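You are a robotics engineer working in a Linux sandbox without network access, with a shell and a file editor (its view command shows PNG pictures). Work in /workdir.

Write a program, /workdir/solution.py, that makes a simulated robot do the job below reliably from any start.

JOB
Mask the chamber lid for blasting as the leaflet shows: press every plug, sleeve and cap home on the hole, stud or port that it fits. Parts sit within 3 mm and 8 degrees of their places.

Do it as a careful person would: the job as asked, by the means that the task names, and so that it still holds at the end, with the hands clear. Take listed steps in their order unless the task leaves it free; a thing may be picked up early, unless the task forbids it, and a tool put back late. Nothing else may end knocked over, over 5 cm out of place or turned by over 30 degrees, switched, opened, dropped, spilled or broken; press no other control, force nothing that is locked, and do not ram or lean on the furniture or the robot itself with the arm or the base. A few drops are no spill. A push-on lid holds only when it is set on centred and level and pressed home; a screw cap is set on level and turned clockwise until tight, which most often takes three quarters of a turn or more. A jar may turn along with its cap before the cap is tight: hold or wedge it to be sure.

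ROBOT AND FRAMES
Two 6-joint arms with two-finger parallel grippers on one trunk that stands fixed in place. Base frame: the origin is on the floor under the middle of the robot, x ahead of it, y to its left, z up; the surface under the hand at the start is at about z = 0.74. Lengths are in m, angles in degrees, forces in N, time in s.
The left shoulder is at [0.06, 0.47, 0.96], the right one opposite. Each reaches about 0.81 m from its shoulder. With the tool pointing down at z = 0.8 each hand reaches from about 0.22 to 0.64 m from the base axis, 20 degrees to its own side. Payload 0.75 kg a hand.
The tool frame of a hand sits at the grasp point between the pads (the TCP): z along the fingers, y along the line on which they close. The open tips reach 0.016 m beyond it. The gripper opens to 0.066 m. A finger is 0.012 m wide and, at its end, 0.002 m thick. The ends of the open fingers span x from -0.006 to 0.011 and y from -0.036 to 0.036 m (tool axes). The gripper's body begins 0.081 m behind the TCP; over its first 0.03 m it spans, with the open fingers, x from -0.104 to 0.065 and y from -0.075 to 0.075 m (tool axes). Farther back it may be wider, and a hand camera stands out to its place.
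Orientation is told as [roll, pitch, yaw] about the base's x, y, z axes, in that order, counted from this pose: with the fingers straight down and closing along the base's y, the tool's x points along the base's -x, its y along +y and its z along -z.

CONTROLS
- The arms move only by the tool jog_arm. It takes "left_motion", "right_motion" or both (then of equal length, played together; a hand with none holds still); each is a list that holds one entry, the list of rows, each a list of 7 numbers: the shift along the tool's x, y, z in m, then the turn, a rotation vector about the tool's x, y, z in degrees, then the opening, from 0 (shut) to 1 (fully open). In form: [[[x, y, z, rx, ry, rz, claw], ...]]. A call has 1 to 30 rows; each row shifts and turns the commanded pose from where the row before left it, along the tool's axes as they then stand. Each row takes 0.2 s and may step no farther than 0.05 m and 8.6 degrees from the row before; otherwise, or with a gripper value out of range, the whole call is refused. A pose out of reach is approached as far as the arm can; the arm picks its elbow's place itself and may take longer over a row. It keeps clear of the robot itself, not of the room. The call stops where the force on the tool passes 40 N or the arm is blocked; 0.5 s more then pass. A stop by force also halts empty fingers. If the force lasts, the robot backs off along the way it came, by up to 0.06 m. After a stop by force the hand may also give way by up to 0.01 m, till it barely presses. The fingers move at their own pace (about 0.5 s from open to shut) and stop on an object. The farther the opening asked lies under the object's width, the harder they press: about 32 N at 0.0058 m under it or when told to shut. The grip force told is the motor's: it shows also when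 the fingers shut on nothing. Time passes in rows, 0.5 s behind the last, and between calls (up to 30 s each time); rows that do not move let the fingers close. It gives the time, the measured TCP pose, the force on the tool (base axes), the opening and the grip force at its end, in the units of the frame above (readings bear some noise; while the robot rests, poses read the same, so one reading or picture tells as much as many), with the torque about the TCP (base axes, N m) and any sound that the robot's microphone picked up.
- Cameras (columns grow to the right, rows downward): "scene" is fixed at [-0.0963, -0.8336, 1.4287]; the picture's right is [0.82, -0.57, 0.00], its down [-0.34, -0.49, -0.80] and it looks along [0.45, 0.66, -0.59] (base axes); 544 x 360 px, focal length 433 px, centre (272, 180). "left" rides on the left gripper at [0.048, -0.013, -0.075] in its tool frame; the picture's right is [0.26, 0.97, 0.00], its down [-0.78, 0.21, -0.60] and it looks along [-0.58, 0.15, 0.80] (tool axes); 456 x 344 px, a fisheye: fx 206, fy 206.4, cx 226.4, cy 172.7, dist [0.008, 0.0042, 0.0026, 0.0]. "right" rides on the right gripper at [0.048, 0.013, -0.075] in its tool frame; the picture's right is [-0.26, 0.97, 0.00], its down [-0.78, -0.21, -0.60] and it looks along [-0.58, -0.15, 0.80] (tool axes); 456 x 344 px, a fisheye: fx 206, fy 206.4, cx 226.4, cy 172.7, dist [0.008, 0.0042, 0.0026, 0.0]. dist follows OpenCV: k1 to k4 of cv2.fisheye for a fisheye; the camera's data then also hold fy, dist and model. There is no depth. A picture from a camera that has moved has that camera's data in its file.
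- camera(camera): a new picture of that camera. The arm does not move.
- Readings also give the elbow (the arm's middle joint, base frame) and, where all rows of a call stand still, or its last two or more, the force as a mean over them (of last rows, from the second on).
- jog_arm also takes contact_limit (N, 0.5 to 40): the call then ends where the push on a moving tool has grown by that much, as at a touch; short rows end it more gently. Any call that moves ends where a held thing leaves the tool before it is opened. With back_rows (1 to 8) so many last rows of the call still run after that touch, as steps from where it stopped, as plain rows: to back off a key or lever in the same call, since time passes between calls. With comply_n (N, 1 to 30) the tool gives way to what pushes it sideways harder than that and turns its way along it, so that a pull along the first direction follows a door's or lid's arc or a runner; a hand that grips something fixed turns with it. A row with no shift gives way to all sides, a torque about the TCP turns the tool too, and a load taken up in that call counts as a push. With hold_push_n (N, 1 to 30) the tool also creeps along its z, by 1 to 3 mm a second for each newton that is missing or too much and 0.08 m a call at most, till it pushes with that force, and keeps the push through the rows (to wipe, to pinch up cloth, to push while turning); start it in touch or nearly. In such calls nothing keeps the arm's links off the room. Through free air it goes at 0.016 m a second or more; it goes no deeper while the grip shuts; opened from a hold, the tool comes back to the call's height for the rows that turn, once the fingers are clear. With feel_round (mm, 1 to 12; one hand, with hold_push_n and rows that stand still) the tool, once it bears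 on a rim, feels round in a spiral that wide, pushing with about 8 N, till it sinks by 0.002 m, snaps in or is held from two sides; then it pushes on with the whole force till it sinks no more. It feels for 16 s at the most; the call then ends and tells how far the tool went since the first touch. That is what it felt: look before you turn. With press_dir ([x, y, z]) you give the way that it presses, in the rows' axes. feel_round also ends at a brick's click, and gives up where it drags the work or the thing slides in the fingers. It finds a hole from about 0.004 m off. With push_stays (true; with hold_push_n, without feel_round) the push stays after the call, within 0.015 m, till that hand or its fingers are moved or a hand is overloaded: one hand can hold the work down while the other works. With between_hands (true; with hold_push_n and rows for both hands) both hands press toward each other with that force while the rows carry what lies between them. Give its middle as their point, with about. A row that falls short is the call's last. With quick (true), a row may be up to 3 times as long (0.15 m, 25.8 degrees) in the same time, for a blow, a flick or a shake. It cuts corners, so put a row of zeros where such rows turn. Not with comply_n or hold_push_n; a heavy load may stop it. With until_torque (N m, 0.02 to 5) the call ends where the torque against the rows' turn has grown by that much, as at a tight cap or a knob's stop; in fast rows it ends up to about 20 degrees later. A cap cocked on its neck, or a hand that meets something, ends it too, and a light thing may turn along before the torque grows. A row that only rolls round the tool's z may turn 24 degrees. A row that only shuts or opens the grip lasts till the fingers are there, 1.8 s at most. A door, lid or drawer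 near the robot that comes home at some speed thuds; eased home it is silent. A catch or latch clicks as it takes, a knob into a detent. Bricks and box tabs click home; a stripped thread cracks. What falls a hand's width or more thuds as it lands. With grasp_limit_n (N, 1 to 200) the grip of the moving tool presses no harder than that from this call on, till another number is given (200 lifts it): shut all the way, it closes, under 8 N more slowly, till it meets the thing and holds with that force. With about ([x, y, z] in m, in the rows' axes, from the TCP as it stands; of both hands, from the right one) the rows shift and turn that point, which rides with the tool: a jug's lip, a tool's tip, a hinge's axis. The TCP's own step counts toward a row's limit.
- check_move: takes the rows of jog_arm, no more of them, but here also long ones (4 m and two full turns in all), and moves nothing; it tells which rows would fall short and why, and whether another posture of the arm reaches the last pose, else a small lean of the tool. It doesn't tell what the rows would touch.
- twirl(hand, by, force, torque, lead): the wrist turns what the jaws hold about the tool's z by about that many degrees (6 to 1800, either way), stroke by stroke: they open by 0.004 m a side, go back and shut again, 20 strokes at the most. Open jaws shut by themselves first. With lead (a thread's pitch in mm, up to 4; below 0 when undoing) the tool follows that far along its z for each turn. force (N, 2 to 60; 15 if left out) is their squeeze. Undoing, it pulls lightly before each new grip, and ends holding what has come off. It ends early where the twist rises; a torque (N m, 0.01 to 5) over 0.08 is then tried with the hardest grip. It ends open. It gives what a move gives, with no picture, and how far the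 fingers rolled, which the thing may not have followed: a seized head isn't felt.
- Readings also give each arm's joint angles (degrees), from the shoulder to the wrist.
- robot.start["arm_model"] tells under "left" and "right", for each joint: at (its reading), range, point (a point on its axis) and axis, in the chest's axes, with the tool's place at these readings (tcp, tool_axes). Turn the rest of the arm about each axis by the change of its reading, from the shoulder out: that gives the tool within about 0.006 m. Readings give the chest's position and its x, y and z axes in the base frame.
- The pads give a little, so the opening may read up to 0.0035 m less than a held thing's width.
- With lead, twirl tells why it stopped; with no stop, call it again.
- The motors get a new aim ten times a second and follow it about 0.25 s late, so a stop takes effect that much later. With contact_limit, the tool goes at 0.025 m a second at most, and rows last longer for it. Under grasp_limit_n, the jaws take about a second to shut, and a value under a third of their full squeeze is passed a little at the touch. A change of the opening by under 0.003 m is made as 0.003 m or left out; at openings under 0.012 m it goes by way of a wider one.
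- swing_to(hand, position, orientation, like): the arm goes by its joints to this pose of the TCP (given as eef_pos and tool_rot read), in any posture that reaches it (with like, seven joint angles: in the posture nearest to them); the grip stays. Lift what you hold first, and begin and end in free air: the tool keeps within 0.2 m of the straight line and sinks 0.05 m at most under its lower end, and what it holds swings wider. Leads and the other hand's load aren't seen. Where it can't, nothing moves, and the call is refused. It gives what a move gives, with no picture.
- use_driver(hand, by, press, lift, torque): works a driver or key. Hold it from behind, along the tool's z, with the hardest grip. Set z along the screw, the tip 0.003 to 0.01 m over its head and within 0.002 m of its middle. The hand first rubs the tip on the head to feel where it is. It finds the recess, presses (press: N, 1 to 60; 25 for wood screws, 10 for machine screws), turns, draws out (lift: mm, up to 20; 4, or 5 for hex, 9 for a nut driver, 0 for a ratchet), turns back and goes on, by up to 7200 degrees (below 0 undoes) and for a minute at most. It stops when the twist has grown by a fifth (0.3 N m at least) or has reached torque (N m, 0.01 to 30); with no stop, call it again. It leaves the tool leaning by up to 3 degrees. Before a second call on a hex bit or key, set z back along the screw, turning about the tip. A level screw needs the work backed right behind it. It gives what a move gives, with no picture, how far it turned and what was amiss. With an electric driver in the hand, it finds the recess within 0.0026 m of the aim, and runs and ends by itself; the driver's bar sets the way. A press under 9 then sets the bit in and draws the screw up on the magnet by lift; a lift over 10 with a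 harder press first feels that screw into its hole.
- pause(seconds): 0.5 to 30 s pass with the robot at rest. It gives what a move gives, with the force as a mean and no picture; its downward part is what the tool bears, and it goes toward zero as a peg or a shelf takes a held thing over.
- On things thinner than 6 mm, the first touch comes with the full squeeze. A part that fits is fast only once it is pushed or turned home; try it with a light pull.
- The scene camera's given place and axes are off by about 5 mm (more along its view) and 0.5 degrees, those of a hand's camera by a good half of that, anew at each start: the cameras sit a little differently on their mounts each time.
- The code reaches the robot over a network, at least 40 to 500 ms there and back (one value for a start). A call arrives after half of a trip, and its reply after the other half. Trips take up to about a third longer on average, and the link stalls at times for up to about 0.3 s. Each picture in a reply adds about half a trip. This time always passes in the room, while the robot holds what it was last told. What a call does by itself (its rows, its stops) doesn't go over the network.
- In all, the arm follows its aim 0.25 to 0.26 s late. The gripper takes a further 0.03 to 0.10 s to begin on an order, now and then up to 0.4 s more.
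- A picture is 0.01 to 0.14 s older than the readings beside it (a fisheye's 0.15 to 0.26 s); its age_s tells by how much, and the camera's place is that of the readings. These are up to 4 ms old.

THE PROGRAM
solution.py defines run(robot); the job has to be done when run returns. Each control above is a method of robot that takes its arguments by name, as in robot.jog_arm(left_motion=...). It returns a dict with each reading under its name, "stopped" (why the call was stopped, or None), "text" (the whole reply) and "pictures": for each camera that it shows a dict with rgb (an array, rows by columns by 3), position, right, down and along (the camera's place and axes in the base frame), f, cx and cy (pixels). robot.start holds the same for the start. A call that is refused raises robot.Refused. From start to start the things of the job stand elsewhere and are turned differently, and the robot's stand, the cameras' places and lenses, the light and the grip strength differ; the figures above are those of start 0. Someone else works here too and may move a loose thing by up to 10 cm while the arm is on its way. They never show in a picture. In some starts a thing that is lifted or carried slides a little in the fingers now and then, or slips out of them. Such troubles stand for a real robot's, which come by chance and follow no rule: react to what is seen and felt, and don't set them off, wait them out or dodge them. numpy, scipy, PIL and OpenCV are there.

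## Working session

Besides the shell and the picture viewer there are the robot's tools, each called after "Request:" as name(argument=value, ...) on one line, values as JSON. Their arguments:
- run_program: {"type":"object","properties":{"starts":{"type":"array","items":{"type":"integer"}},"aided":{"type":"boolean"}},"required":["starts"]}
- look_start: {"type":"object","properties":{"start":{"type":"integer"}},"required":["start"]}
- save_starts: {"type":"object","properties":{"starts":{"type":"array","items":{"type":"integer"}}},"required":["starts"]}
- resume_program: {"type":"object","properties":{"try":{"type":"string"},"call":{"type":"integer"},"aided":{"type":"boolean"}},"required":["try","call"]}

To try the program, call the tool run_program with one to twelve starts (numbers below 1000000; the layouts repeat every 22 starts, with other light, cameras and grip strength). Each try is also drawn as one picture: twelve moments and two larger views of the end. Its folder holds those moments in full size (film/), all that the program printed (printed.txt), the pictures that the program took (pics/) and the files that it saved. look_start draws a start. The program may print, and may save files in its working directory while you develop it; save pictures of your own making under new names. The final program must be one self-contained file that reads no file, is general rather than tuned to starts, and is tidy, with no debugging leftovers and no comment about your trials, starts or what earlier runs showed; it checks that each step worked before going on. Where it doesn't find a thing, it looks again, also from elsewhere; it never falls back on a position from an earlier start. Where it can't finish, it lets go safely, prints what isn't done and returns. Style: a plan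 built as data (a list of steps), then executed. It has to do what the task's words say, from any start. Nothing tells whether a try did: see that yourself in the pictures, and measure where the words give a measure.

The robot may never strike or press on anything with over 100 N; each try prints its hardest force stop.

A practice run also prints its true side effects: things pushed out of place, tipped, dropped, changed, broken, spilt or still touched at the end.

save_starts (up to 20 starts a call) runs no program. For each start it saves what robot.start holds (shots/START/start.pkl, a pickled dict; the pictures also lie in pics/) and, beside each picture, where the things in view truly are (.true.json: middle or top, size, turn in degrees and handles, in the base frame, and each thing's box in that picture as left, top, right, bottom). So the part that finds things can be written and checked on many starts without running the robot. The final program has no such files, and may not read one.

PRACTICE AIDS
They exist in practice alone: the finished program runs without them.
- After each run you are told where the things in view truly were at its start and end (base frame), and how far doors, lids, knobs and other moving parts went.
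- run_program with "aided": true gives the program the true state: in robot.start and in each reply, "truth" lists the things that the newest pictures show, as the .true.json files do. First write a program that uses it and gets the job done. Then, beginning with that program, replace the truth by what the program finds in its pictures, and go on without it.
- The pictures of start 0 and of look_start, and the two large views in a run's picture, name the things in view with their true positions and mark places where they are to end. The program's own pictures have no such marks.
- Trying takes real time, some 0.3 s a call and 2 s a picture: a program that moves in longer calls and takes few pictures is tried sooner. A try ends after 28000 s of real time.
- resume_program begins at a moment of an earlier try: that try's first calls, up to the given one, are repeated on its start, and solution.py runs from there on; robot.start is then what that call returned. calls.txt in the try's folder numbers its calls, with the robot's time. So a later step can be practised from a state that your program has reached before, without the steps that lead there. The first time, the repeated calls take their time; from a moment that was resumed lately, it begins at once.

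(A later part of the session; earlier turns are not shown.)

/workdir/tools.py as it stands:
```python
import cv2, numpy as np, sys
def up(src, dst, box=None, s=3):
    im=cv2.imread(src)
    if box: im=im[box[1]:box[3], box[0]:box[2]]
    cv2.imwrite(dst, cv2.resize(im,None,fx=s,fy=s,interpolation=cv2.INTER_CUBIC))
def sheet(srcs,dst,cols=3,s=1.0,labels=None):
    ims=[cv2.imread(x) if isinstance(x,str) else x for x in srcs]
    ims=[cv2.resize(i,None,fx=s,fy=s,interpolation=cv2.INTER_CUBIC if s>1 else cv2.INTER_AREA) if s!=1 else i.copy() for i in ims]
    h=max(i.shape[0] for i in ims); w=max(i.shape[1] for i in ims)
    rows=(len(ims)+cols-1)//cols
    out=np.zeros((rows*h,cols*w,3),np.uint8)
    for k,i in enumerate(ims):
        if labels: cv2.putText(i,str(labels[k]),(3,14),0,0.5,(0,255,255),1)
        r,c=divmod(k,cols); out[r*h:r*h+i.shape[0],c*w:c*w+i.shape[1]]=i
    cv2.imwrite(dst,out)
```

Request:
run_program(starts=[0], aided=true)

```text
start 0: the program ran to its end; ended at 16 s after 22 calls; force stops 0; side effects: none; picture: runs/004_start0/film.png
truly, at the start (base frame, m): small masking plug middle [0.26, 0.234, 0.747], turned -28.0 degrees; small masking plug middle [0.484, 0.042, 0.747], turned -162.0 degrees; small masking plug middle [0.468, 0.143, 0.747], turned 161.0 degrees; large masking plug middle [0.269, -0.126, 0.749], turned 148.0 degrees; large masking plug middle [0.348, -0.503, 0.749], turned -94.0 degrees; large masking plug middle [0.487, -0.315, 0.749], turned 50.0 degrees; stud sleeve middle [0.552, -0.138, 0.747], turned 26.0 degrees; stud sleeve middle [0.329, 0.235, 0.747], turned -11.0 degrees; slot plug middle [0.299, -0.388, 0.749], turned 166.0 degrees; wide port cap middle [0.612, -0.038, 0.747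], turned -178.0 degrees; wide port cap middle [0.309, -0.231, 0.747], turned 69.0 degrees; narrow port cap middle [0.317, 0.355, 0.747], turned 40.0 degrees; narrow port cap middle [0.428, -0.403, 0.747], turned -36.0 degrees; leaflet middle [0.64, -0.417, 0.873], turned -91.0 degrees
truly, at the end (base frame, m): small masking plug middle [0.26, 0.234, 0.747], turned -28.0 degrees; small masking plug middle [0.468, 0.143, 0.747], turned 161.0 degrees; large masking plug middle [0.348, -0.503, 0.749], turned -94.0 degrees; large masking plug middle [0.487, -0.315, 0.749], turned 50.0 degrees; stud sleeve middle [0.552, -0.138, 0.747], turned 26.0 degrees; stud sleeve middle [0.329, 0.235, 0.747], turned -11.0 degrees; slot plug middle [0.299, -0.388, 0.749], turned 166.0 degrees; wide port cap middle [0.612, -0.038, 0.747], turned -178.0 degrees; wide port cap middle [0.309, -0.231, 0.747], turned 69.0 degrees; narrow port cap middle [0.317, 0.355, 0.747], turned 40.0 degrees; narrow port cap middle [0.428, -0.403, 0.747], turned -36.0 degrees; leaflet middle [0.64, -0.417, 0.873], turned -91.0 degrees; pole rod middle [0.475, 0.587, 0.782], turned -90.0 degrees; pole rod middle [0.475, 0.639, 0.782], turned -90.0 degrees
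right n 5 err [-0.2 -4.1  1.1] [-0.4  0.4 -0.2] None [] t 1.6 0.86
clock: 1.6
left_eef_pos: [0.3343, 0.116, 1.0228]
left_tool_rot: [0.9, 0.7, -0.2]
left_ft_force: [0.8, -1.1, 1.0]
left_moment: [0.07, 0.05, 0.04]
left_opening: 0.0659
left_grasp_force: 0.1
left_joint angles: [52.2, 18.6, 0.0, 71.9, 0.0, 90.7, 52.0]
left_elbow: [0.153, 0.3499, 1.2249]
right_eef_pos: [0.4198, -0.1241, 0.9211]
right_tool_rot: [-0.4, 0.4, -0.2]
right_ft_force: [-3.4, -4.2, 0.1]
right_moment: [-0.04, 0.03, 0.08]
right_opening: 0.0659
right_grasp_force: 0.0
right_joint angles: [43.9, 31.6, 0.0, 70.6, 0.0, 78.4, 44.0]
right_elbow: [0.21, -0.3262, 1.184]
right joints allow a turn about the tool's z of: [130.0, -220.0]
chest position: [0.0001, 0.0001, 0.96]
chest axes: [[1.0, 0.0, 0.0], [0.0, 1.0, 0.0], [0.0, 0.0, 1.0]]
dict_keys(['stopped', 'text', 'clock', 'left_eef_pos', 'left_tool_rot', 'left_ft_force', 'left_moment', 'left_opening', 'left_grasp_force', 'left_joint angles', 'left_elbow', 'right_eef_pos', 'right_tool_rot', 'right_ft_force', 'right_moment', 'right_opening', 'right_grasp_force', 'right_joint angles', 'right_elbow', "right joints allow a turn about the tool's z of", 'chest position', 'chest axes', 'truth', 'pictures'])
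cam right 0.61
taken
dict_keys(['stopped', 'text', 'taken', 'truth', 'pictures'])
[0.4205, -0.123, 0.9209] [-0.3, 0.3, -0.2]
[0.4205, -0.123, 0.9209] [-0.3, 0.3, -0.2]
[0.4205, -0.123, 0.9209] [-0.3, 0.3, -0.2]
right n 3 err [-1.   4.1 -1.2] [-0.3 -0.4  0.1] None [] t 5.4 0.65
cam right 0.62
right n 3 err [ 1.8 -0.5 -7.4] [-0.   1.2  0.3] None [] t 6.8 0.71
cam right 0.51
right n 7 err [0.2 4.5 1.6] [ 0.9 -0.6 -0.3] None [] t 8.9 1.07
cam right 0.51
right n 2 err [ 3.5 -2.7  5.8] [ 0.3 -1.1 -0.2] None [] t 10.1 0.56
cam right 0.48
right n 3 err [-7.2  3.5 -3.6] [0.2 0.4 0.3] None [] t 11.5 0.65
cam right 0.55
left n 5 err [ 1.1 -3.6  7. ] [-0.4 -0.3 -0.1] None [] t 13.2 0.85
cam left 0.48
left n 3 err [-0.9  1.5 -5.9] [0.4 0.5 0.1] None [] t 14.6 0.69
cam left 0.49
left n 2 err [ 2.3  2.  -1.3] [ 0.   0.1 -0.1] None [] t 15.8 0.59
cam left 0.45
cam scene 0.37
```

```bash
cd /workdir; ls runs/004_start0 runs/004_start0/*/; cat runs/004_start0/calls.txt | head -8; python3 -c "
from tools import *
import glob
f=sorted(glob.glob('runs/004_start0/pics/*.png'))
f=[x for x in f if '000_' not in x]
sheet(f[:6],'tmp/a.png',2,2)
sheet(f[6:9],'tmp/b.png',2,2)
"
```

```text
runs/004_start0:
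calls.txt
film
film.png
log.pkl
pics
printed.txt
solution.py

runs/004_start0/film/:
00_0s.png
01_0s.png
02_5s.png
03_5s.png
04_5s.png
05_11s.png
06_11s.png
07_16s.png
08_16s.png
09_16s.png
10_16s.png
11_16s.png

runs/004_start0/pics/:
000_left.json
000_left.png
000_right.json
000_right.png
000_scene.json
000_scene.png
002_right.json
002_right.png
008_right.json
008_right.png
010_right.json
010_right.png
012_right.json
012_right.png
014_right.json
014_right.png
017_right.json
017_right.png
019_left.json
019_left.png
021_left.json
021_left.png
023_left.json
023_left.png
024_scene.json
024_scene.png
1 1.6 s jog_arm
2 1.7 s camera
3 2.6 s jog_arm
4 3.4 s jog_arm
5 4.2 s jog_arm
6 5.4 s jog_arm
7 5.5 s camera
8 6.8 s jog_arm
```

View /workdir/tmp/a.png

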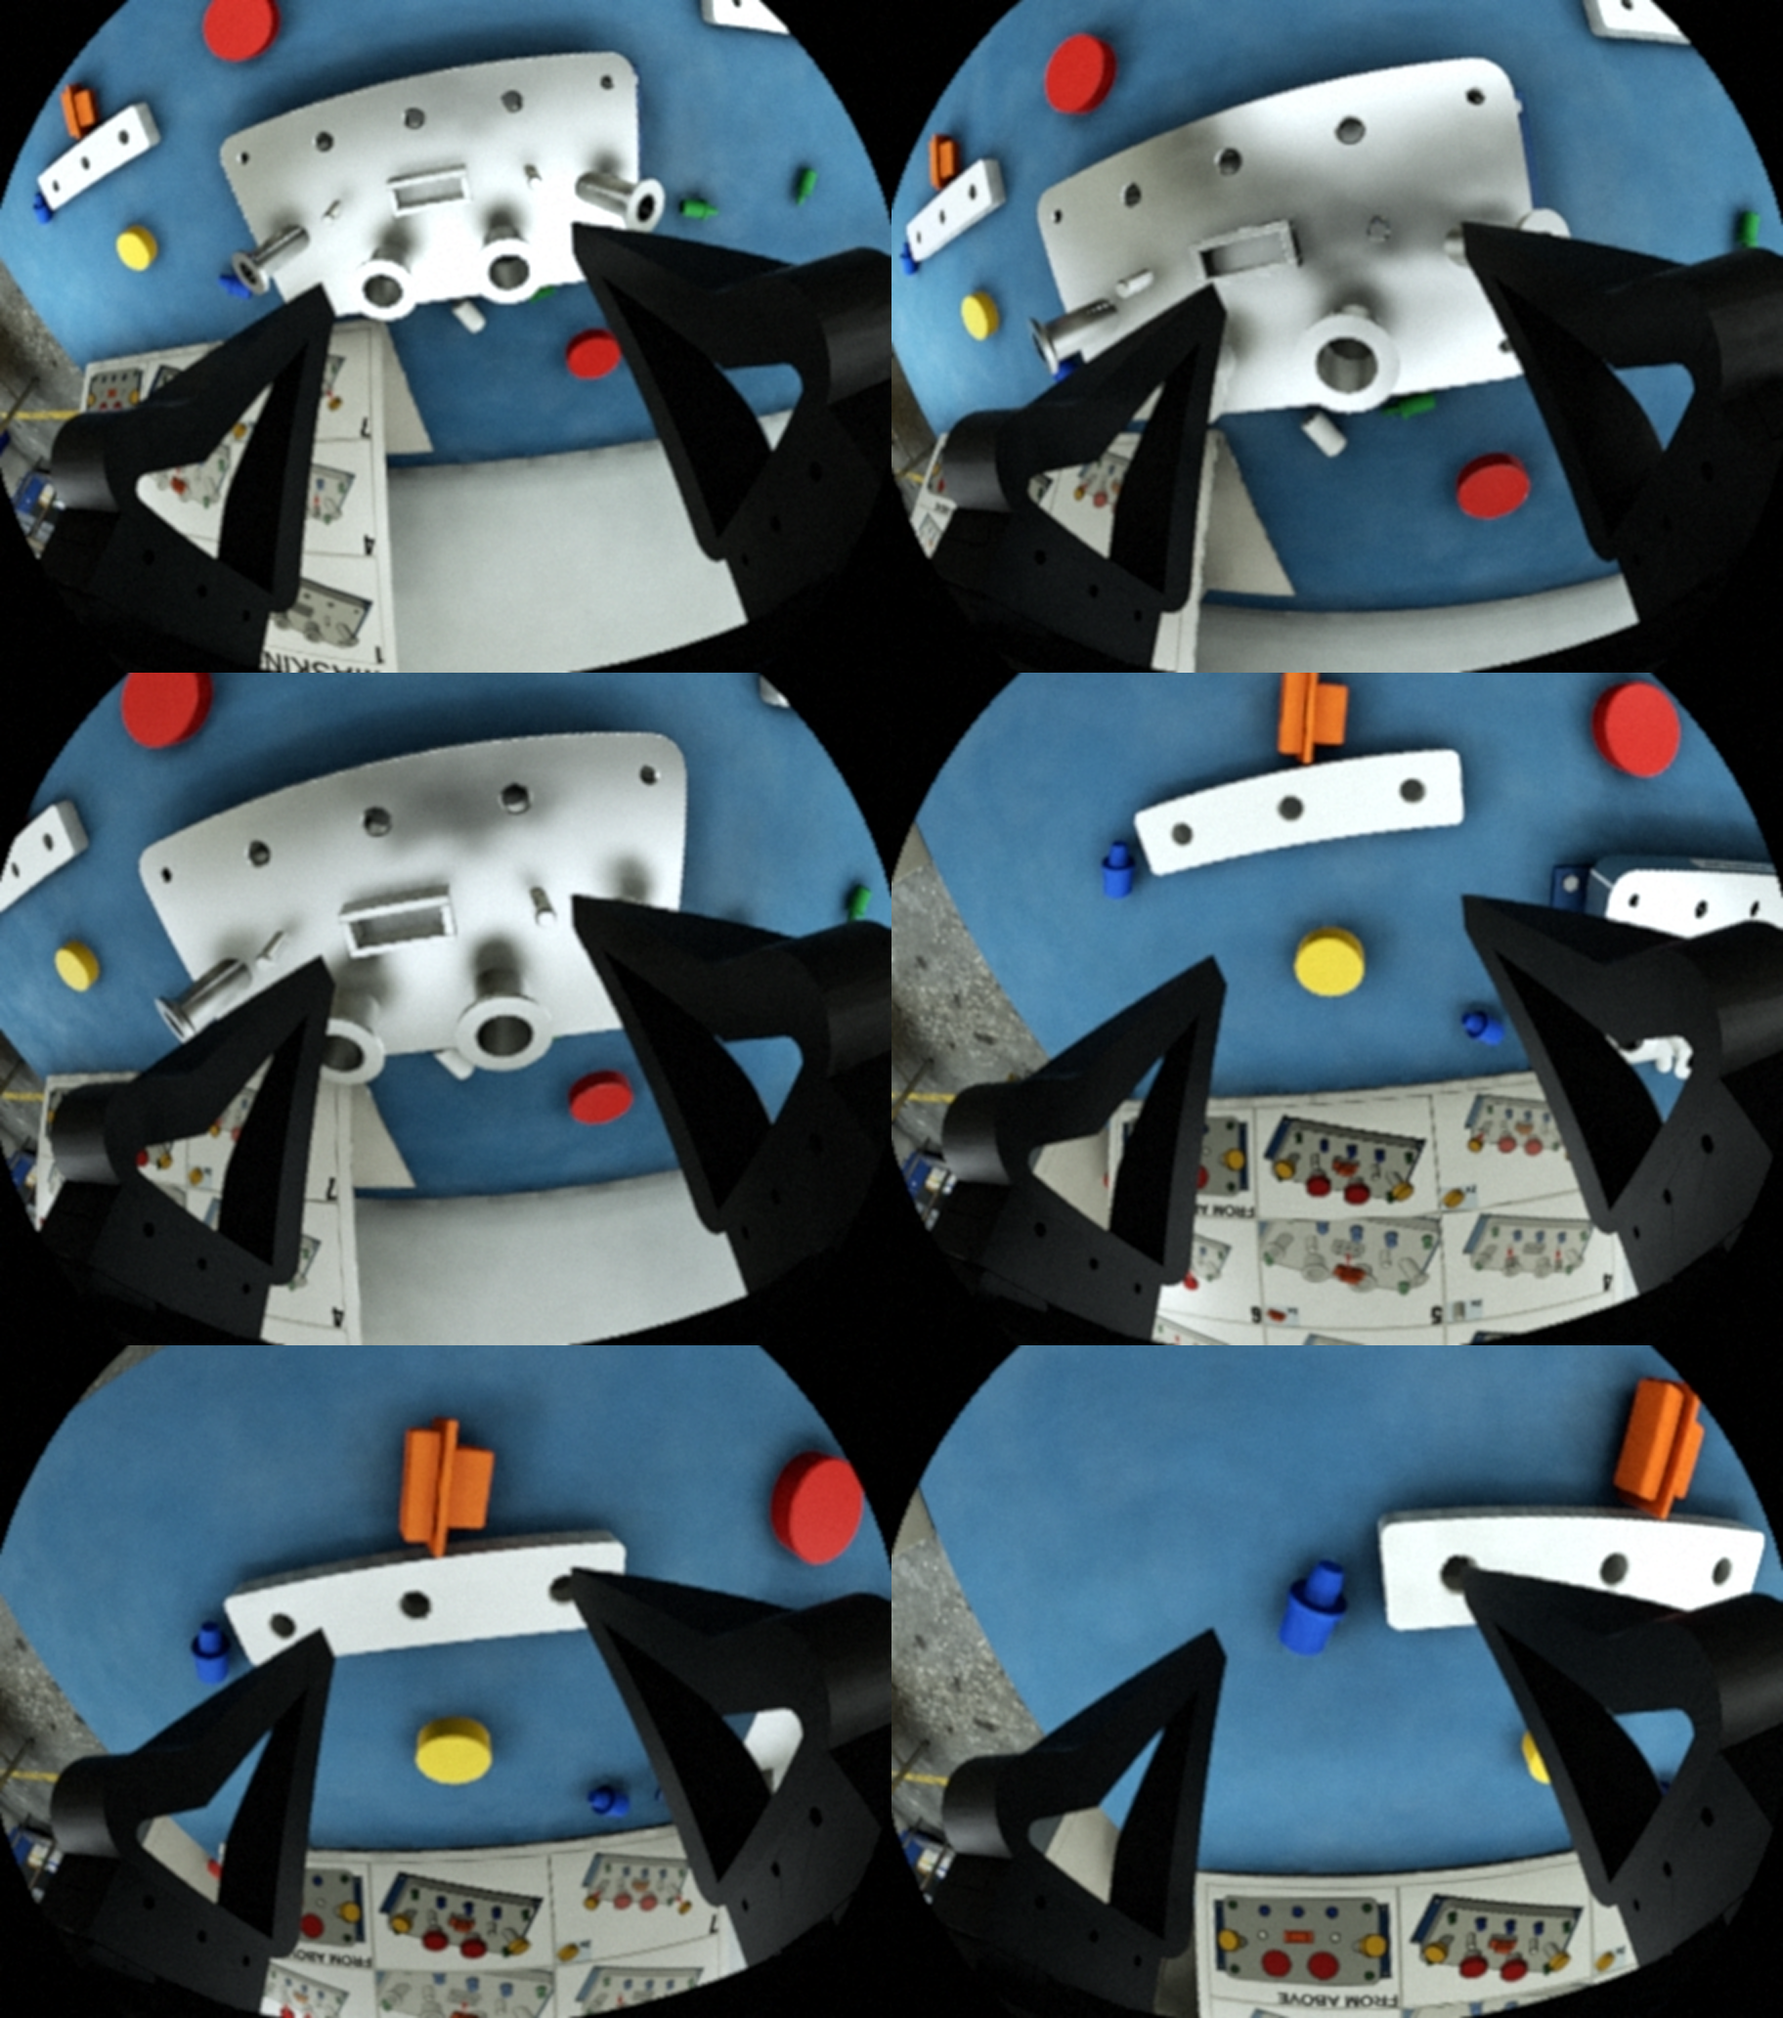

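View /workdir/tmp/b.png

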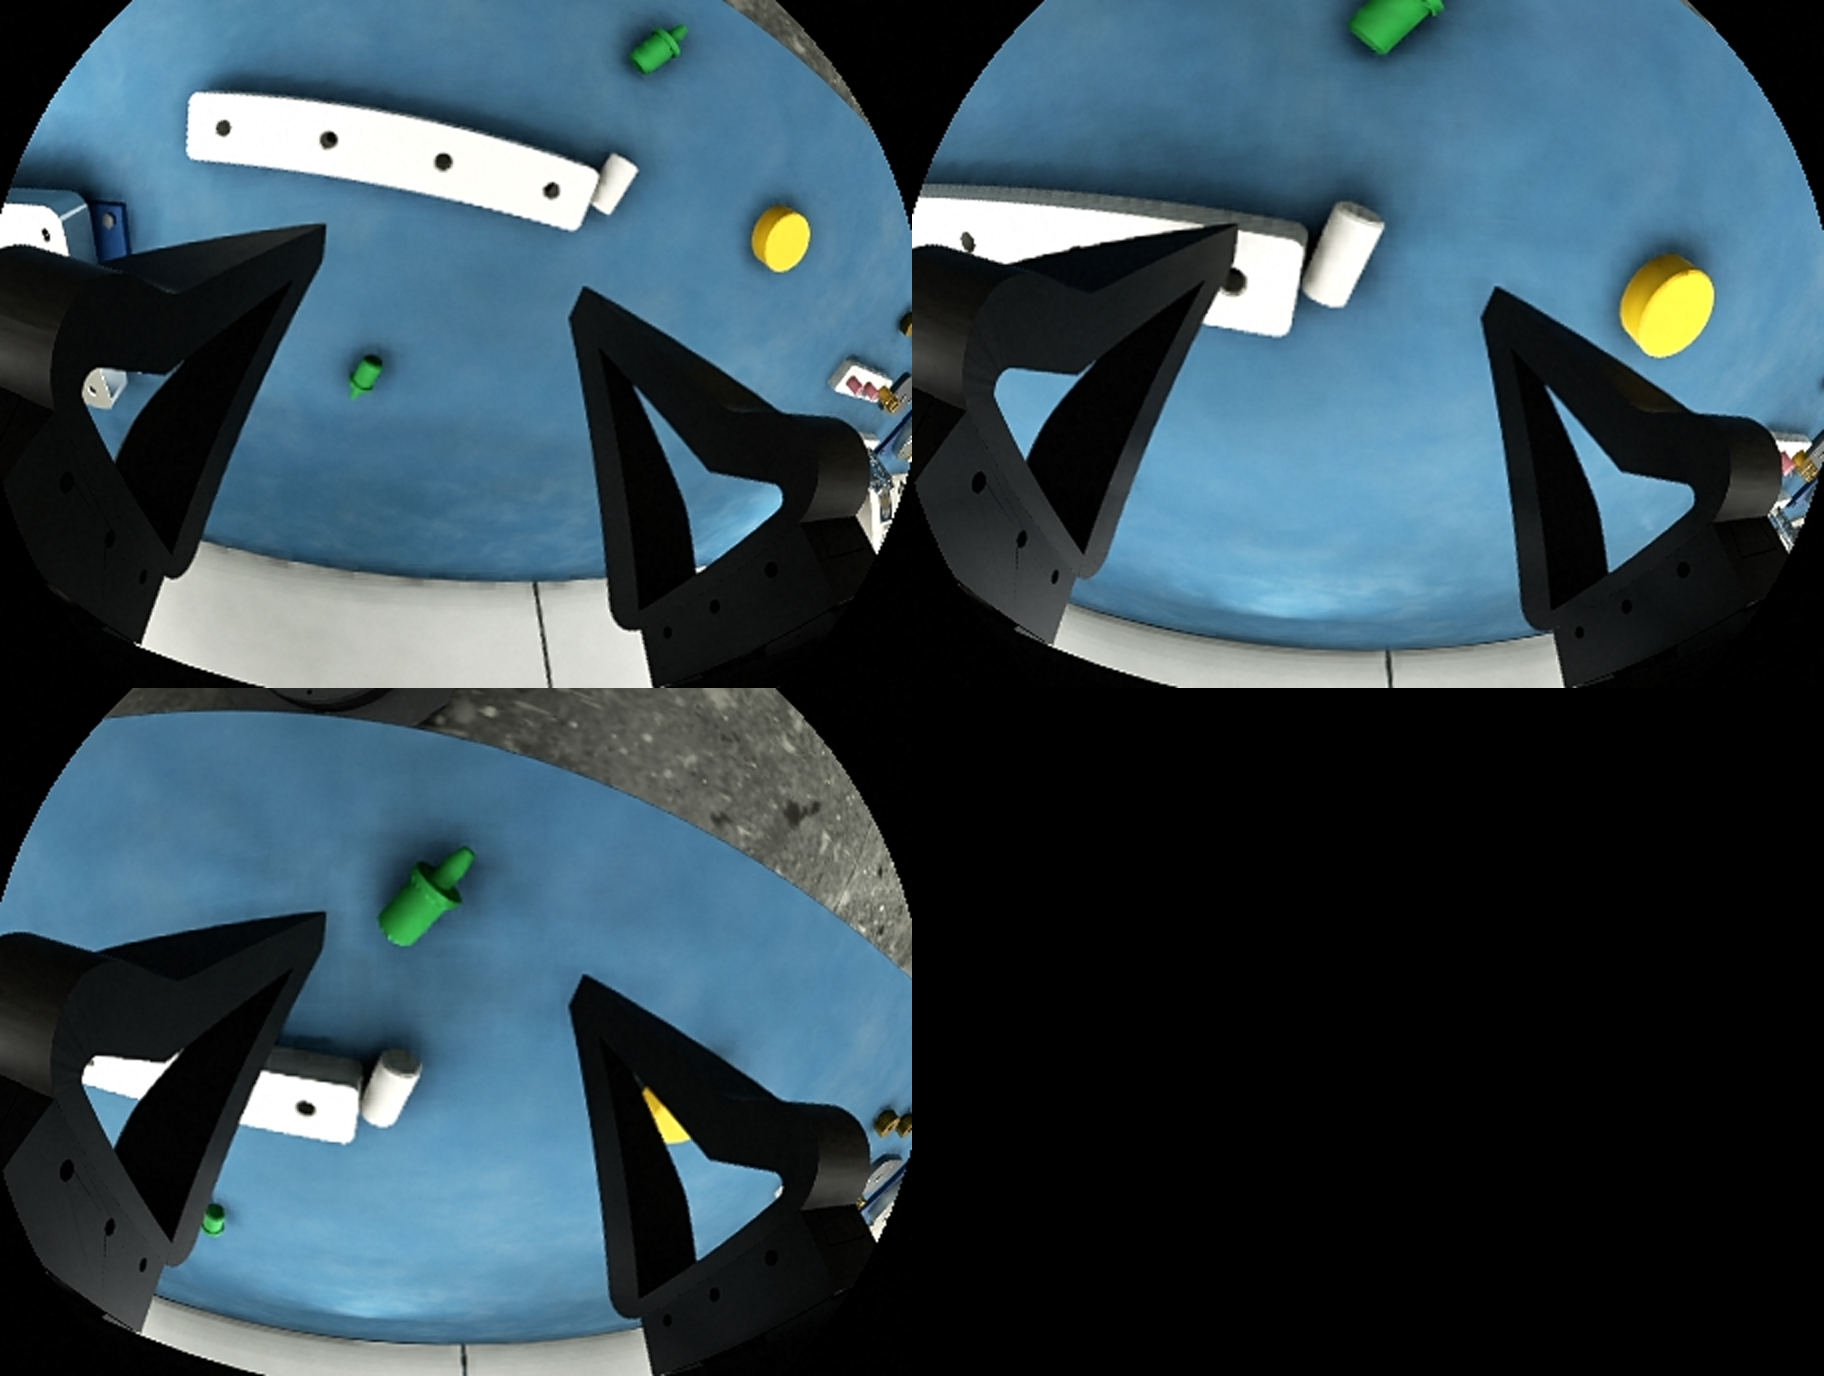

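View /workdir/runs/004_start0/film.png

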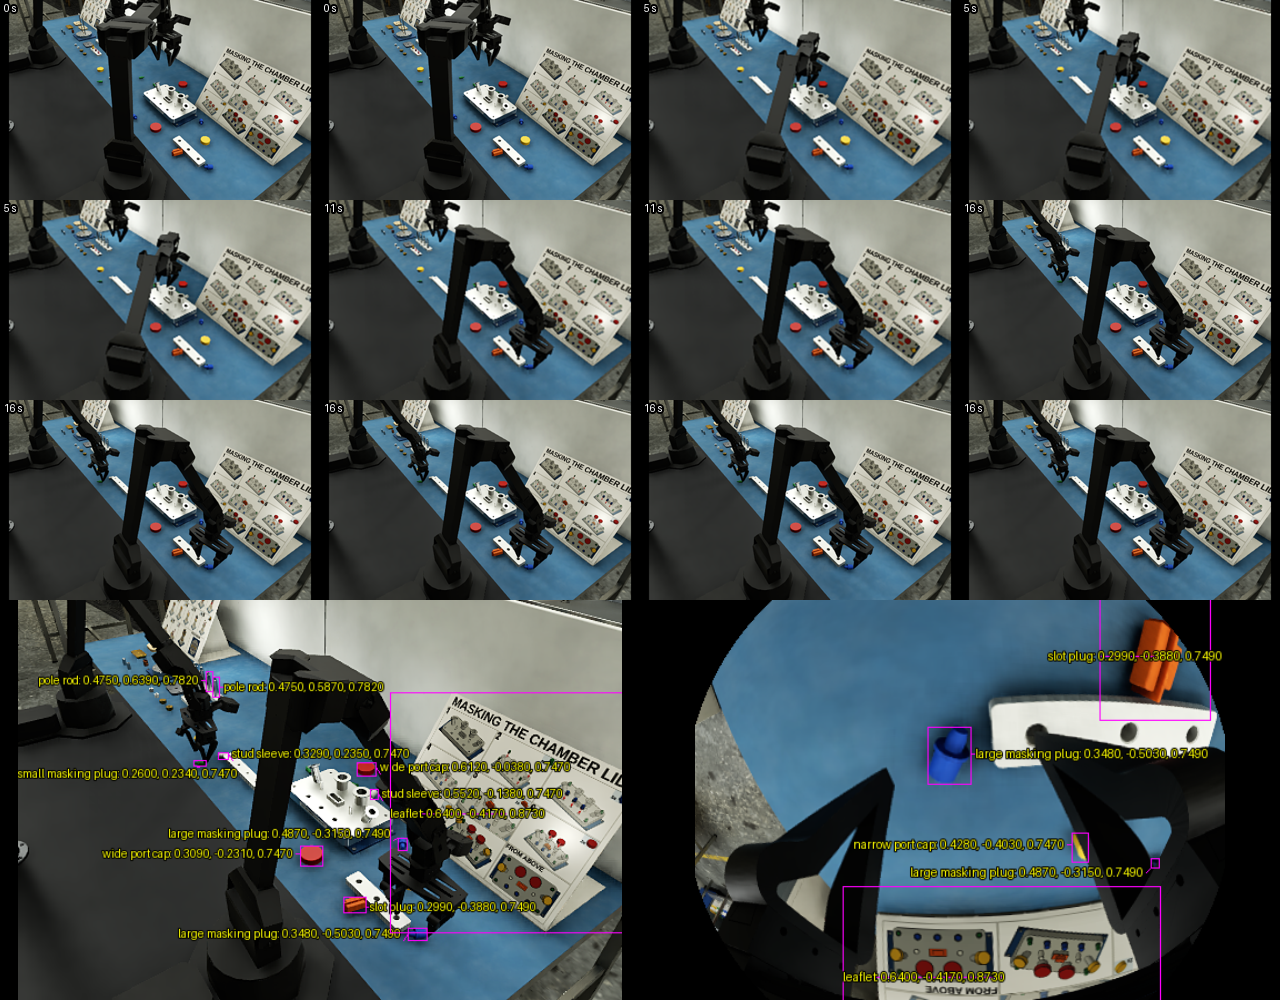

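```bash
cd /workdir; mkdir -p src
cat > src/kin.py <<'EOF'
import numpy as np
from scipy.spatial.transform import Rotation as Rot
R0=np.diag([-1.,1,-1])
def rpy2R(r): return Rot.from_euler('xyz',r,degrees=True).as_matrix()@R0
def R2rpy(R): return Rot.from_matrix(R@R0).as_euler('xyz',degrees=True)
def rx(a): c,s=np.cos(a),np.sin(a); return np.array([[1,0,0],[0,c,-s],[0,s,c]])
def ry(a): c,s=np.cos(a),np.sin(a); return np.array([[c,0,s],[0,1,0],[-s,0,c]])
def rz(a): c,s=np.cos(a),np.sin(a); return np.array([[c,-s,0],[s,c,0],[0,0,1]])
def T_(R=None,p=None):
    T=np.eye(4)
    if R is not None: T[:3,:3]=R
    if p is not None: T[:3,3]=p
    return T
def inv(T): return T_(T[:3,:3].T,-T[:3,:3].T@T[:3,3])
SH={'left':np.array([0.06,0.47,0.96]),'right':np.array([0.06,-0.47,0.96])}
LT=0.1998
def fk(h,q,frames=False):
    """q: six angles (rad), all in the right arm's sense"""
    R=rz(q[0]); p=SH[h].copy(); ax=[R[:,2],R[:,1]]; pt=[p,p]
    R=R@ry(q[1]); p=p+R@[0.06,0,0.3]; ax.append(R[:,1]); pt.append(p)
    R=R@ry(q[2]); ax.append(R[:,2]); pt.append(p); p=p+R@[0,0,0.3]
    R=R@rz(q[3]); ax.append(R[:,1]); pt.append(p)
    R=R@ry(q[4]); ax.append(R[:,2]); pt.append(p)
    R=R@rz(q[5]); p=p+R@[0,0,LT]
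    return (T_(R,p),np.array(ax),np.array(pt)) if frames else T_(R,p)
def jac(h,q):
    T,ax,pt=fk(h,q,True)
    return np.vstack([np.cross(ax,T[:3,3]-pt).T,ax.T])
def ik(h,T,near=None):
    w=T[:3,3]-LT*T[:3,2]-SH[h]
    q0=np.arctan2(w[1],w[0]); r=np.hypot(w[0],w[1]); d=np.hypot(r,w[2]); a=np.hypot(.06,.3); b=.3
    c=(d*d-a*a-b*b)/(2*a*b)
    if abs(c)>1: return None
    e=np.arccos(c); off=np.arctan2(.06,.3)
    s=np.arctan2(r,w[2])-np.arctan2(b*np.sin(e),a+b*np.cos(e))
    q1=s-off; q2=e+off
    M=(rz(q0)@ry(q1+q2)).T@T[:3,:3]
    q4=np.arccos(np.clip(M[2,2],-1,1)); q3=np.arctan2(M[1,2],M[0,2]); q5=np.arctan2(M[2,1],-M[2,0])
    return np.array([q0,q1,q2,q3,q4,q5])
def qread(h,r):
    q=np.radians(np.array(r[h+'_joint angles'])[[0,1,3,4,5,6]])
    return q*np.array([-1,1,1,-1,1,-1]) if h=='left' else q
def tread(h,r): return T_(rpy2R(r[h+'_tool_rot']),r[h+'_eef_pos'])
EOF
python3 -c "
import sys; sys.path.insert(0,'src')
from kin import *
import pickle
for s in range(8):
  d=pickle.load(open(f'shots/{s}/start.pkl','rb'))
  for h in ['left','right']:
    q=qread(h,d); T=fk(h,q); Tr=tread(h,d)
    m=d['arm_model'][h]
    qa=np.radians(np.array(m['at'])[[0,1,3,4,5,6]])*(np.array([-1,1,1,-1,1,-1]) if h=='left' else 1)
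    p=d['pictures'][h]; Tc=T_(np.array([p['right'],p['down'],p['along']]).T,p['position']); X=inv(Tr)@Tc
    print(h,np.round((fk(h,qa)[:3,3]-Tr[:3,3])*1e3,1),np.round(np.degrees(ik(h,Tr)-qa),2),m['point'][1],d['chest position'],p['f'],p['fy'],p['cx'],p['cy'],p['dist'],np.round(X[:3,3]*1e3,1),np.round(X[:3,2],3))
"

```

```text
left [ 0.2 -0.4 -0.2] [-0.   -0.14  0.17  0.03 -0.07 -0.  ] [0.06, 0.47, 0.0] [0.0001, 0.0001, 0.96] 206.0 206.4 226.4 172.7 [0.008  0.0042 0.0026 0.    ] [ 48.1 -12.6 -75. ] [-0.576  0.154  0.803]
right [ 0.1  0.4 -0.2] [-0.04 -0.12  0.12  0.02 -0.06  0.  ] [0.06, -0.47, 0.0] [0.0001, 0.0001, 0.96] 206.0 206.4 226.4 172.7 [0.008  0.0042 0.0026 0.    ] [ 47.8  12.9 -74.8] [-0.576 -0.153  0.803]
left [ 0.2 -0.4 -0.1] [-0.   -0.06  0.07  0.03  0.03 -0.06] [0.06, 0.47, 0.0] [0.0001, 0.0001, 0.9599] 206.0 206.4 226.4 172.7 [0.008  0.0042 0.0026 0.    ] [ 48.3 -12.3 -75.1] [-0.578  0.153  0.802]
right [ 0.3  0.3 -0.2] [ 0.02 -0.09  0.11 -0.06 -0.02  0.09] [0.06, -0.47, 0.0] [0.0001, 0.0001, 0.9599] 206.0 206.4 226.4 172.7 [0.008  0.0042 0.0026 0.    ] [ 47.5  12.5 -74.9] [-0.578 -0.151  0.802]
left [ 0.  -0.3  0. ] [-0.01 -0.08  0.1   0.07 -0.08 -0.08] [0.06, 0.47, 0.0] [-0.0001, -0.0002, 0.9598] 206.0 206.4 226.4 172.7 [0.008  0.0042 0.0026 0.    ] [ 48.4 -12.3 -75.2] [-0.577  0.151  0.802]
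right [ 0.   0.3 -0. ] [-0.01 -0.13  0.2  -0.03 -0.13  0.02] [0.06, -0.47, 0.0] [-0.0001, -0.0002, 0.9598] 206.0 206.4 226.4 172.7 [0.008  0.0042 0.0026 0.    ] [ 47.8  12.7 -75. ] [-0.577 -0.155  0.802]
left [ 0.1 -0.2 -0.3] [-0.01 -0.08  0.09  0.03 -0.03 -0.02] [0.06, 0.47, 0.0] [0.0, -0.0001, 0.96] 206.0 206.4 226.4 172.7 [0.008  0.0042 0.0026 0.    ] [ 48.1 -12.1 -75.2] [-0.576  0.153  0.803]
right [0.3 0.5 0. ] [-0.01 -0.13  0.16 -0.   -0.05 -0.02] [0.06, -0.47, 0.0] [0.0, -0.0001, 0.96] 206.0 206.4 226.4 172.7 [0.008  0.0042 0.0026 0.    ] [ 47.7  12.9 -74.7] [-0.577 -0.154  0.802]
left [ 0.3 -0.2  0.1] [-0.01 -0.11  0.12  0.03 -0.07 -0.02] [0.06, 0.47, 0.0] [-0.0, -0.0002, 0.96] 206.0 206.4 226.4 172.7 [0.008  0.0042 0.0026 0.    ] [ 48.2 -12.1 -75.2] [-0.577  0.154  0.802]
right [ 0.1  0.2 -0.3] [ 0.01 -0.38  0.67 -0.03 -0.36  0.06] [0.06, -0.47, 0.0] [-0.0, -0.0002, 0.96] 206.0 206.4 226.4 172.7 [0.008  0.0042 0.0026 0.    ] [ 47.9  12.8 -75. ] [-0.577 -0.152  0.802]
left [ 0.1 -0.4 -0.2] [-0.   -0.12  0.16  0.05 -0.04 -0.06] [0.06, 0.47, 0.0] [-0.0, 0.0, 0.96] 206.0 206.4 226.4 172.7 [0.008  0.0042 0.0026 0.    ] [ 48.3 -12.3 -75.2] [-0.577  0.152  0.803]
right [ 0.4  0.2 -0.2] [ 0.   -0.15  0.16 -0.01 -0.1   0.09] [0.06, -0.47, 0.0] [-0.0, 0.0, 0.96] 206.0 206.4 226.4 172.7 [0.008  0.0042 0.0026 0.    ] [ 47.5  12.7 -74.8] [-0.577 -0.153  0.803]
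left [ 0.4 -0.3 -0. ] [-0.01 -0.12  0.18 -0.02 -0.09 -0.03] [0.06, 0.47, 0.0] [-0.0001, -0.0001, 0.9601] 206.0 206.4 226.4 172.7 [0.008  0.0042 0.0026 0.    ] [ 48.2 -12.4 -75.2] [-0.578  0.153  0.802]
right [ 0.2  0.5 -0.3] [ 0.   -0.1   0.1  -0.05  0.02  0.03] [0.06, -0.47, 0.0] [-0.0001, -0.0001, 0.9601] 206.0 206.4 226.4 172.7 [0.008  0.0042 0.0026 0.    ] [ 47.8  12.8 -74.8] [-0.577 -0.153  0.802]
left [ 0.1 -0.4 -0.2] [ 0.05 -0.07  0.06 -0.03 -0.02  0.01] [0.06, 0.47, 0.0] [0.0001, -0.0, 0.9601] 206.0 206.4 226.4 172.7 [0.008  0.0042 0.0026 0.    ] [ 48.5 -12.5 -75. ] [-0.578  0.153  0.802]
right [ 0.   0.4 -0.2] [-0.01 -0.13  0.15 -0.04 -0.09 -0.01] [0.06, -0.47, 0.0] [0.0001, -0.0, 0.9601] 206.0 206.4 226.4 172.7 [0.008  0.0042 0.0026 0.    ] [ 48.   12.8 -74.8] [-0.577 -0.153  0.802]
```

```bash
cd /workdir; sed -i 's/R@\[0.06,0,0.3\]/R@[0.05955,0,0.3]/; s/np.hypot(.06,.3)/np.hypot(.05955,.3)/; s/np.arctan2(.06,.3)/np.arctan2(.05955,.3)/' src/kin.py
cat > src/exbase.py <<'EOF'
import pickle,time
class Ex:
    def __init__(s,robot):
        s.robot=robot; s.r=robot.start; s.cmd={h:tread(h,s.r) for h in ('left','right')}; s.log=[]; s.claw={'left':1.,'right':1.}
    def rec(s,kind,h,r,**k):
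        s.log.append(dict(kind=kind,h=h,cmd=s.cmd[h].copy(),r={a:b for a,b in r.items() if a not in('pictures',)},**k))
    def swing(s,h,T):
        r=s.robot.swing_to(hand=h,position=[float(x) for x in T[:3,3]],orientation=[float(x) for x in R2rpy(T[:3,:3])]); s.r=r; s.cmd[h]=T.copy(); s.rec('swing',h,r); return r
    def rows(s,h,T,claw,step=0.04,n=None):
        A=s.cmd[h]; rv=Rot.from_matrix(A[:3,:3].T@T[:3,:3]).as_rotvec(); d=T[:3,3]-A[:3,3]
        n=n or int(max(1,np.ceil(np.linalg.norm(d)/step),np.ceil(np.degrees(np.linalg.norm(rv))/8)))
        s.cmd[h]=T.copy()
        return [[float(x) for x in [*((A[:3,:3]@Rot.from_rotvec(rv*i/n).as_matrix()).T@d/n),*np.degrees(rv/n),claw]] for i in range(n)]
    def go(s,h,T,claw=None,still=0,step=0.04,n=None,**kw):
        if claw is not None: s.claw[h]=claw
        rows=[]
        for X in (T if isinstance(T,list) else [T]): rows+=s.rows(h,X,s.claw[h],step,n)
        rows+=[[0,0,0,0,0,0,float(s.claw[h])]]*still
        r=s.robot.jog_arm(**{h+'_motion':[rows]},**kw); s.r=r; s.rec('go',h,r); return r
    def cam(s,c,tag=''):
        r=s.robot.camera(camera=c); s.log.append(dict(kind='cam',h=c,tag=tag,pic=r['pictures'][c],truth=r.get('truth'),r={a:b for a,b in s.r.items() if a!='pictures'},cmd=s.cmd.get(c))); return r['pictures'][c]
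    def save(s): pickle.dump(s.log,open('log.pkl','wb'))
def P(x,y,z,r=0,p=0,w=0): return T_(rpy2R([r,p,w]),[x,y,z])
EOF
cat > ex1.py <<'EOF'
def run(robot):
    e=Ex(robot); rng=np.random.default_rng(0)
    for h,sg in (('right',-1),('left',1)):
        o='left' if h=='right' else 'right'
        e.swing(o,P(0.3,-sg*0.35,1.0))
        c=np.array([0.41,-0.10,0.90])
        r=e.swing(h,P(*c)); print(r['text'])
        if h=='right':
            for k in range(8):
                e.go(h,e.cmd[h]@T_(None,[0.001,0,0]),still=1)
            for k in range(12):
                e.go(h,e.cmd[h]@T_(None,[-0.001,0,0]),still=1)
            for k in range(8):
                e.go(h,e.cmd[h]@T_(None,[0,0.001,0]),still=1)
            for k in range(12):
                e.go(h,e.cmd[h]@T_(None,[0,-0.001,0]),still=1)
        for k in range(24):
            yaw=rng.uniform(-60,60)-sg*30; 
            R=rz(np.radians(yaw))@rpy2R([rng.uniform(-20,20),rng.uniform(-25,35),0])
            aim=np.array([0.44,-0.11,0.78])+rng.uniform(-1,1,3)*[0.02,0.04,0]
            p=aim-R@np.array([-0.5,0,0.86])*rng.uniform(0.10,0.16)
            p[2]=max(p[2],0.875); p[0]=min(p[0],0.45)
            T=T_(R,p)
            if ik(h,T) is None: continue
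            e.go(h,T,still=2); e.cam(h)
    e.save()
EOF
cat src/kin.py src/exbase.py ex1.py > solution.py
```

```text
(no output)
```

Request:
run_program(starts=[0], aided=true)

```text
start 0: the program crashed; ended at 98 s after 84 calls; force stops 0; side effects: none; picture: runs/005_start0/film.png
truly, at the start (base frame, m): small masking plug middle [0.26, 0.234, 0.747], turned -28.0 degrees; small masking plug middle [0.484, 0.042, 0.747], turned -162.0 degrees; small masking plug middle [0.468, 0.143, 0.747], turned 161.0 degrees; large masking plug middle [0.269, -0.126, 0.749], turned 148.0 degrees; large masking plug middle [0.348, -0.503, 0.749], turned -94.0 degrees; large masking plug middle [0.487, -0.315, 0.749], turned 50.0 degrees; stud sleeve middle [0.552, -0.138, 0.747], turned 26.0 degrees; stud sleeve middle [0.329, 0.235, 0.747], turned -11.0 degrees; slot plug middle [0.299, -0.388, 0.749], turned 166.0 degrees; wide port cap middle [0.612, -0.038, 0.747], turned -178.0 degrees; wide port cap middle [0.309, -0.231, 0.747], turned 69.0 degrees; narrow port cap middle [0.317, 0.355, 0.747], turned 40.0 degrees; narrow port cap middle [0.428, -0.403, 0.747], turned -36.0 degrees; leaflet middle [0.64, -0.417, 0.873], turned -91.0 degrees
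truly, at the end (base frame, m): small masking plug middle [0.26, 0.234, 0.747], turned -28.0 degrees; small masking plug middle [0.468, 0.143, 0.747], turned 161.0 degrees; large masking plug middle [0.269, -0.126, 0.749], turned 148.0 degrees; large masking plug middle [0.348, -0.503, 0.749], turned -94.0 degrees; large masking plug middle [0.487, -0.315, 0.749], turned 50.0 degrees; stud sleeve middle [0.552, -0.138, 0.747], turned 26.0 degrees; stud sleeve middle [0.329, 0.235, 0.747], turned -11.0 degrees; slot plug middle [0.299, -0.388, 0.749], turned 166.0 degrees; wide port cap middle [0.612, -0.038, 0.747], turned -178.0 degrees; wide port cap middle [0.309, -0.231, 0.747], turned 69.0 degrees; narrow port cap middle [0.317, 0.355, 0.747], turned 40.0 degrees; narrow port cap middle [0.428, -0.403, 0.747], turned -36.0 degrees; filament middle [0.39, 0.549, 0.756], turned -90.0 degrees; pole rod middle [0.475, 0.587, 0.782], turned -90.0 degrees; leaflet middle [0.64, -0.417, 0.873], turned -91.0 degrees; pole rod middle [0.475, 0.639, 0.782], turned -90.0 degrees
clock: 3.1
left_eef_pos: [0.2995, 0.3484, 0.9951]
left_tool_rot: [0.5, 1.1, -0.1]
left_ft_force: [2.9, -2.5, 0.9]
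left_moment: [0.0, 0.08, 0.04]
left_opening: 0.0659
left_grasp_force: 0.0
left_joint angles: [26.9, -14.7, 0.0, 118.3, 0.1, 77.7, 26.7]
left_elbow: [0.043, 0.478, 1.2649]
right_eef_pos: [0.4071, -0.1052, 0.8911]
right_tool_rot: [-1.3, 1.2, 0.4]
right_ft_force: [-3.4, -4.1, -0.3]
right_moment: [-0.02, 0.08, 0.0]
right_opening: 0.0659
right_grasp_force: 0.0
right_joint angles: [46.4, 35.0, 0.0, 70.6, 0.0, 76.2, 46.0]
right_elbow: [0.2121, -0.3101, 1.1719]
chest position: [0.0001, 0.0001, 0.96]
chest axes: [[1.0, 0.0, 0.0], [0.0, 1.0, 0.0], [0.0, 0.0, 1.0]]
Traceback (most recent call last):
  File "solution.py", line 73, in run
    r=e.swing(h,P(*c)); print(r['text'])
  File "solution.py", line 51, in swing
    r=s.robot.swing_to(hand=h,position=[float(x) for x in T[:3,3]],orientation=[float(x) for x in R2rpy(T[:3,:3])]); s.r=r; s.cmd[h]=T.copy(); s.rec('swing',h,r); return r
Refused: it found no way there; nothing moved
```

Request:
run_program(starts=[0,22], aided=true)

```text
start 0: the program ran to its end; ended at 172 s after 136 calls; force stops 0; side effects: none; picture: runs/006_start0/film.png
truly, at the start (base frame, m): small masking plug middle [0.26, 0.234, 0.747], turned -28.0 degrees; small masking plug middle [0.484, 0.042, 0.747], turned -162.0 degrees; small masking plug middle [0.468, 0.143, 0.747], turned 161.0 degrees; large masking plug middle [0.269, -0.126, 0.749], turned 148.0 degrees; large masking plug middle [0.348, -0.503, 0.749], turned -94.0 degrees; large masking plug middle [0.487, -0.315, 0.749], turned 50.0 degrees; stud sleeve middle [0.552, -0.138, 0.747], turned 26.0 degrees; stud sleeve middle [0.329, 0.235, 0.747], turned -11.0 degrees; slot plug middle [0.299, -0.388, 0.749], turned 166.0 degrees; wide port cap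 middle [0.612, -0.038, 0.747], turned -178.0 degrees; wide port cap middle [0.309, -0.231, 0.747], turned 69.0 degrees; narrow port cap middle [0.317, 0.355, 0.747], turned 40.0 degrees; narrow port cap middle [0.428, -0.403, 0.747], turned -36.0 degrees; leaflet middle [0.64, -0.417, 0.873], turned -91.0 degrees
truly, at the end (base frame, m): small masking plug middle [0.26, 0.234, 0.747], turned -28.0 degrees; small masking plug middle [0.468, 0.143, 0.747], turned 161.0 degrees; large masking plug middle [0.269, -0.126, 0.749], turned 148.0 degrees; large masking plug middle [0.348, -0.503, 0.749], turned -94.0 degrees; large masking plug middle [0.487, -0.315, 0.749], turned 50.0 degrees; stud sleeve middle [0.552, -0.138, 0.747], turned 26.0 degrees; stud sleeve middle [0.329, 0.235, 0.747], turned -11.0 degrees; slot plug middle [0.299, -0.388, 0.749], turned 166.0 degrees; wide port cap middle [0.612, -0.038, 0.747], turned -178.0 degrees; wide port cap middle [0.309, -0.231, 0.747], turned 69.0 degrees; narrow port cap middle [0.317, 0.355, 0.747], turned 40.0 degrees; narrow port cap middle [0.428, -0.403, 0.747], turned -36.0 degrees; filament middle [0.39, 0.549, 0.756], turned -90.0 degrees; pole rod middle [0.475, 0.587, 0.782], turned -90.0 degrees; pole rod middle [0.475, 0.639, 0.782], turned -90.0 degrees; leaflet middle [0.64, -0.417, 0.873], turned -91.0 degrees

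start 22: the program ran to its end; ended at 175 s after 136 calls; force stops 0; side effects: none; picture: runs/006_start22/film.png
truly, at the start (base frame, m): small masking plug middle [0.26, 0.234, 0.747], turned -28.0 degrees; small masking plug middle [0.484, 0.042, 0.747], turned -162.0 degrees; small masking plug middle [0.468, 0.143, 0.747], turned 161.0 degrees; large masking plug middle [0.269, -0.126, 0.749], turned 148.0 degrees; large masking plug middle [0.348, -0.503, 0.749], turned -94.0 degrees; large masking plug middle [0.487, -0.315, 0.749], turned 50.0 degrees; stud sleeve middle [0.552, -0.138, 0.747], turned 26.0 degrees; stud sleeve middle [0.329, 0.235, 0.747], turned -11.0 degrees; slot plug middle [0.299, -0.388, 0.749], turned 166.0 degrees; wide port cap middle [0.612, -0.038, 0.747], turned -178.0 degrees; wide port cap middle [0.309, -0.231, 0.747], turned 69.0 degrees; narrow port cap middle [0.317, 0.355, 0.747], turned 40.0 degrees; narrow port cap middle [0.428, -0.403, 0.747], turned -36.0 degrees
truly, at the end (base frame, m): small masking plug middle [0.26, 0.234, 0.747], turned -28.0 degrees; small masking plug middle [0.484, 0.042, 0.747], turned -162.0 degrees; small masking plug middle [0.468, 0.143, 0.747], turned 161.0 degrees; large masking plug middle [0.269, -0.126, 0.749], turned 148.0 degrees; large masking plug middle [0.348, -0.503, 0.749], turned -94.0 degrees; large masking plug middle [0.487, -0.315, 0.749], turned 50.0 degrees; stud sleeve middle [0.552, -0.138, 0.747], turned 26.0 degrees; stud sleeve middle [0.329, 0.235, 0.747], turned -11.0 degrees; slot plug middle [0.299, -0.388, 0.749], turned 166.0 degrees; wide port cap middle [0.612, -0.038, 0.747], turned -178.0 degrees; wide port cap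 middle [0.309, -0.231, 0.747], turned 69.0 degrees; narrow port cap middle [0.317, 0.355, 0.747], turned 40.0 degrees; narrow port cap middle [0.428, -0.403, 0.747], turned -36.0 degrees; filament middle [0.39, 0.549, 0.756], turned -90.0 degrees; pole rod middle [0.475, 0.587, 0.782], turned -90.0 degrees; pole rod middle [0.475, 0.639, 0.782], turned -90.0 degrees
```

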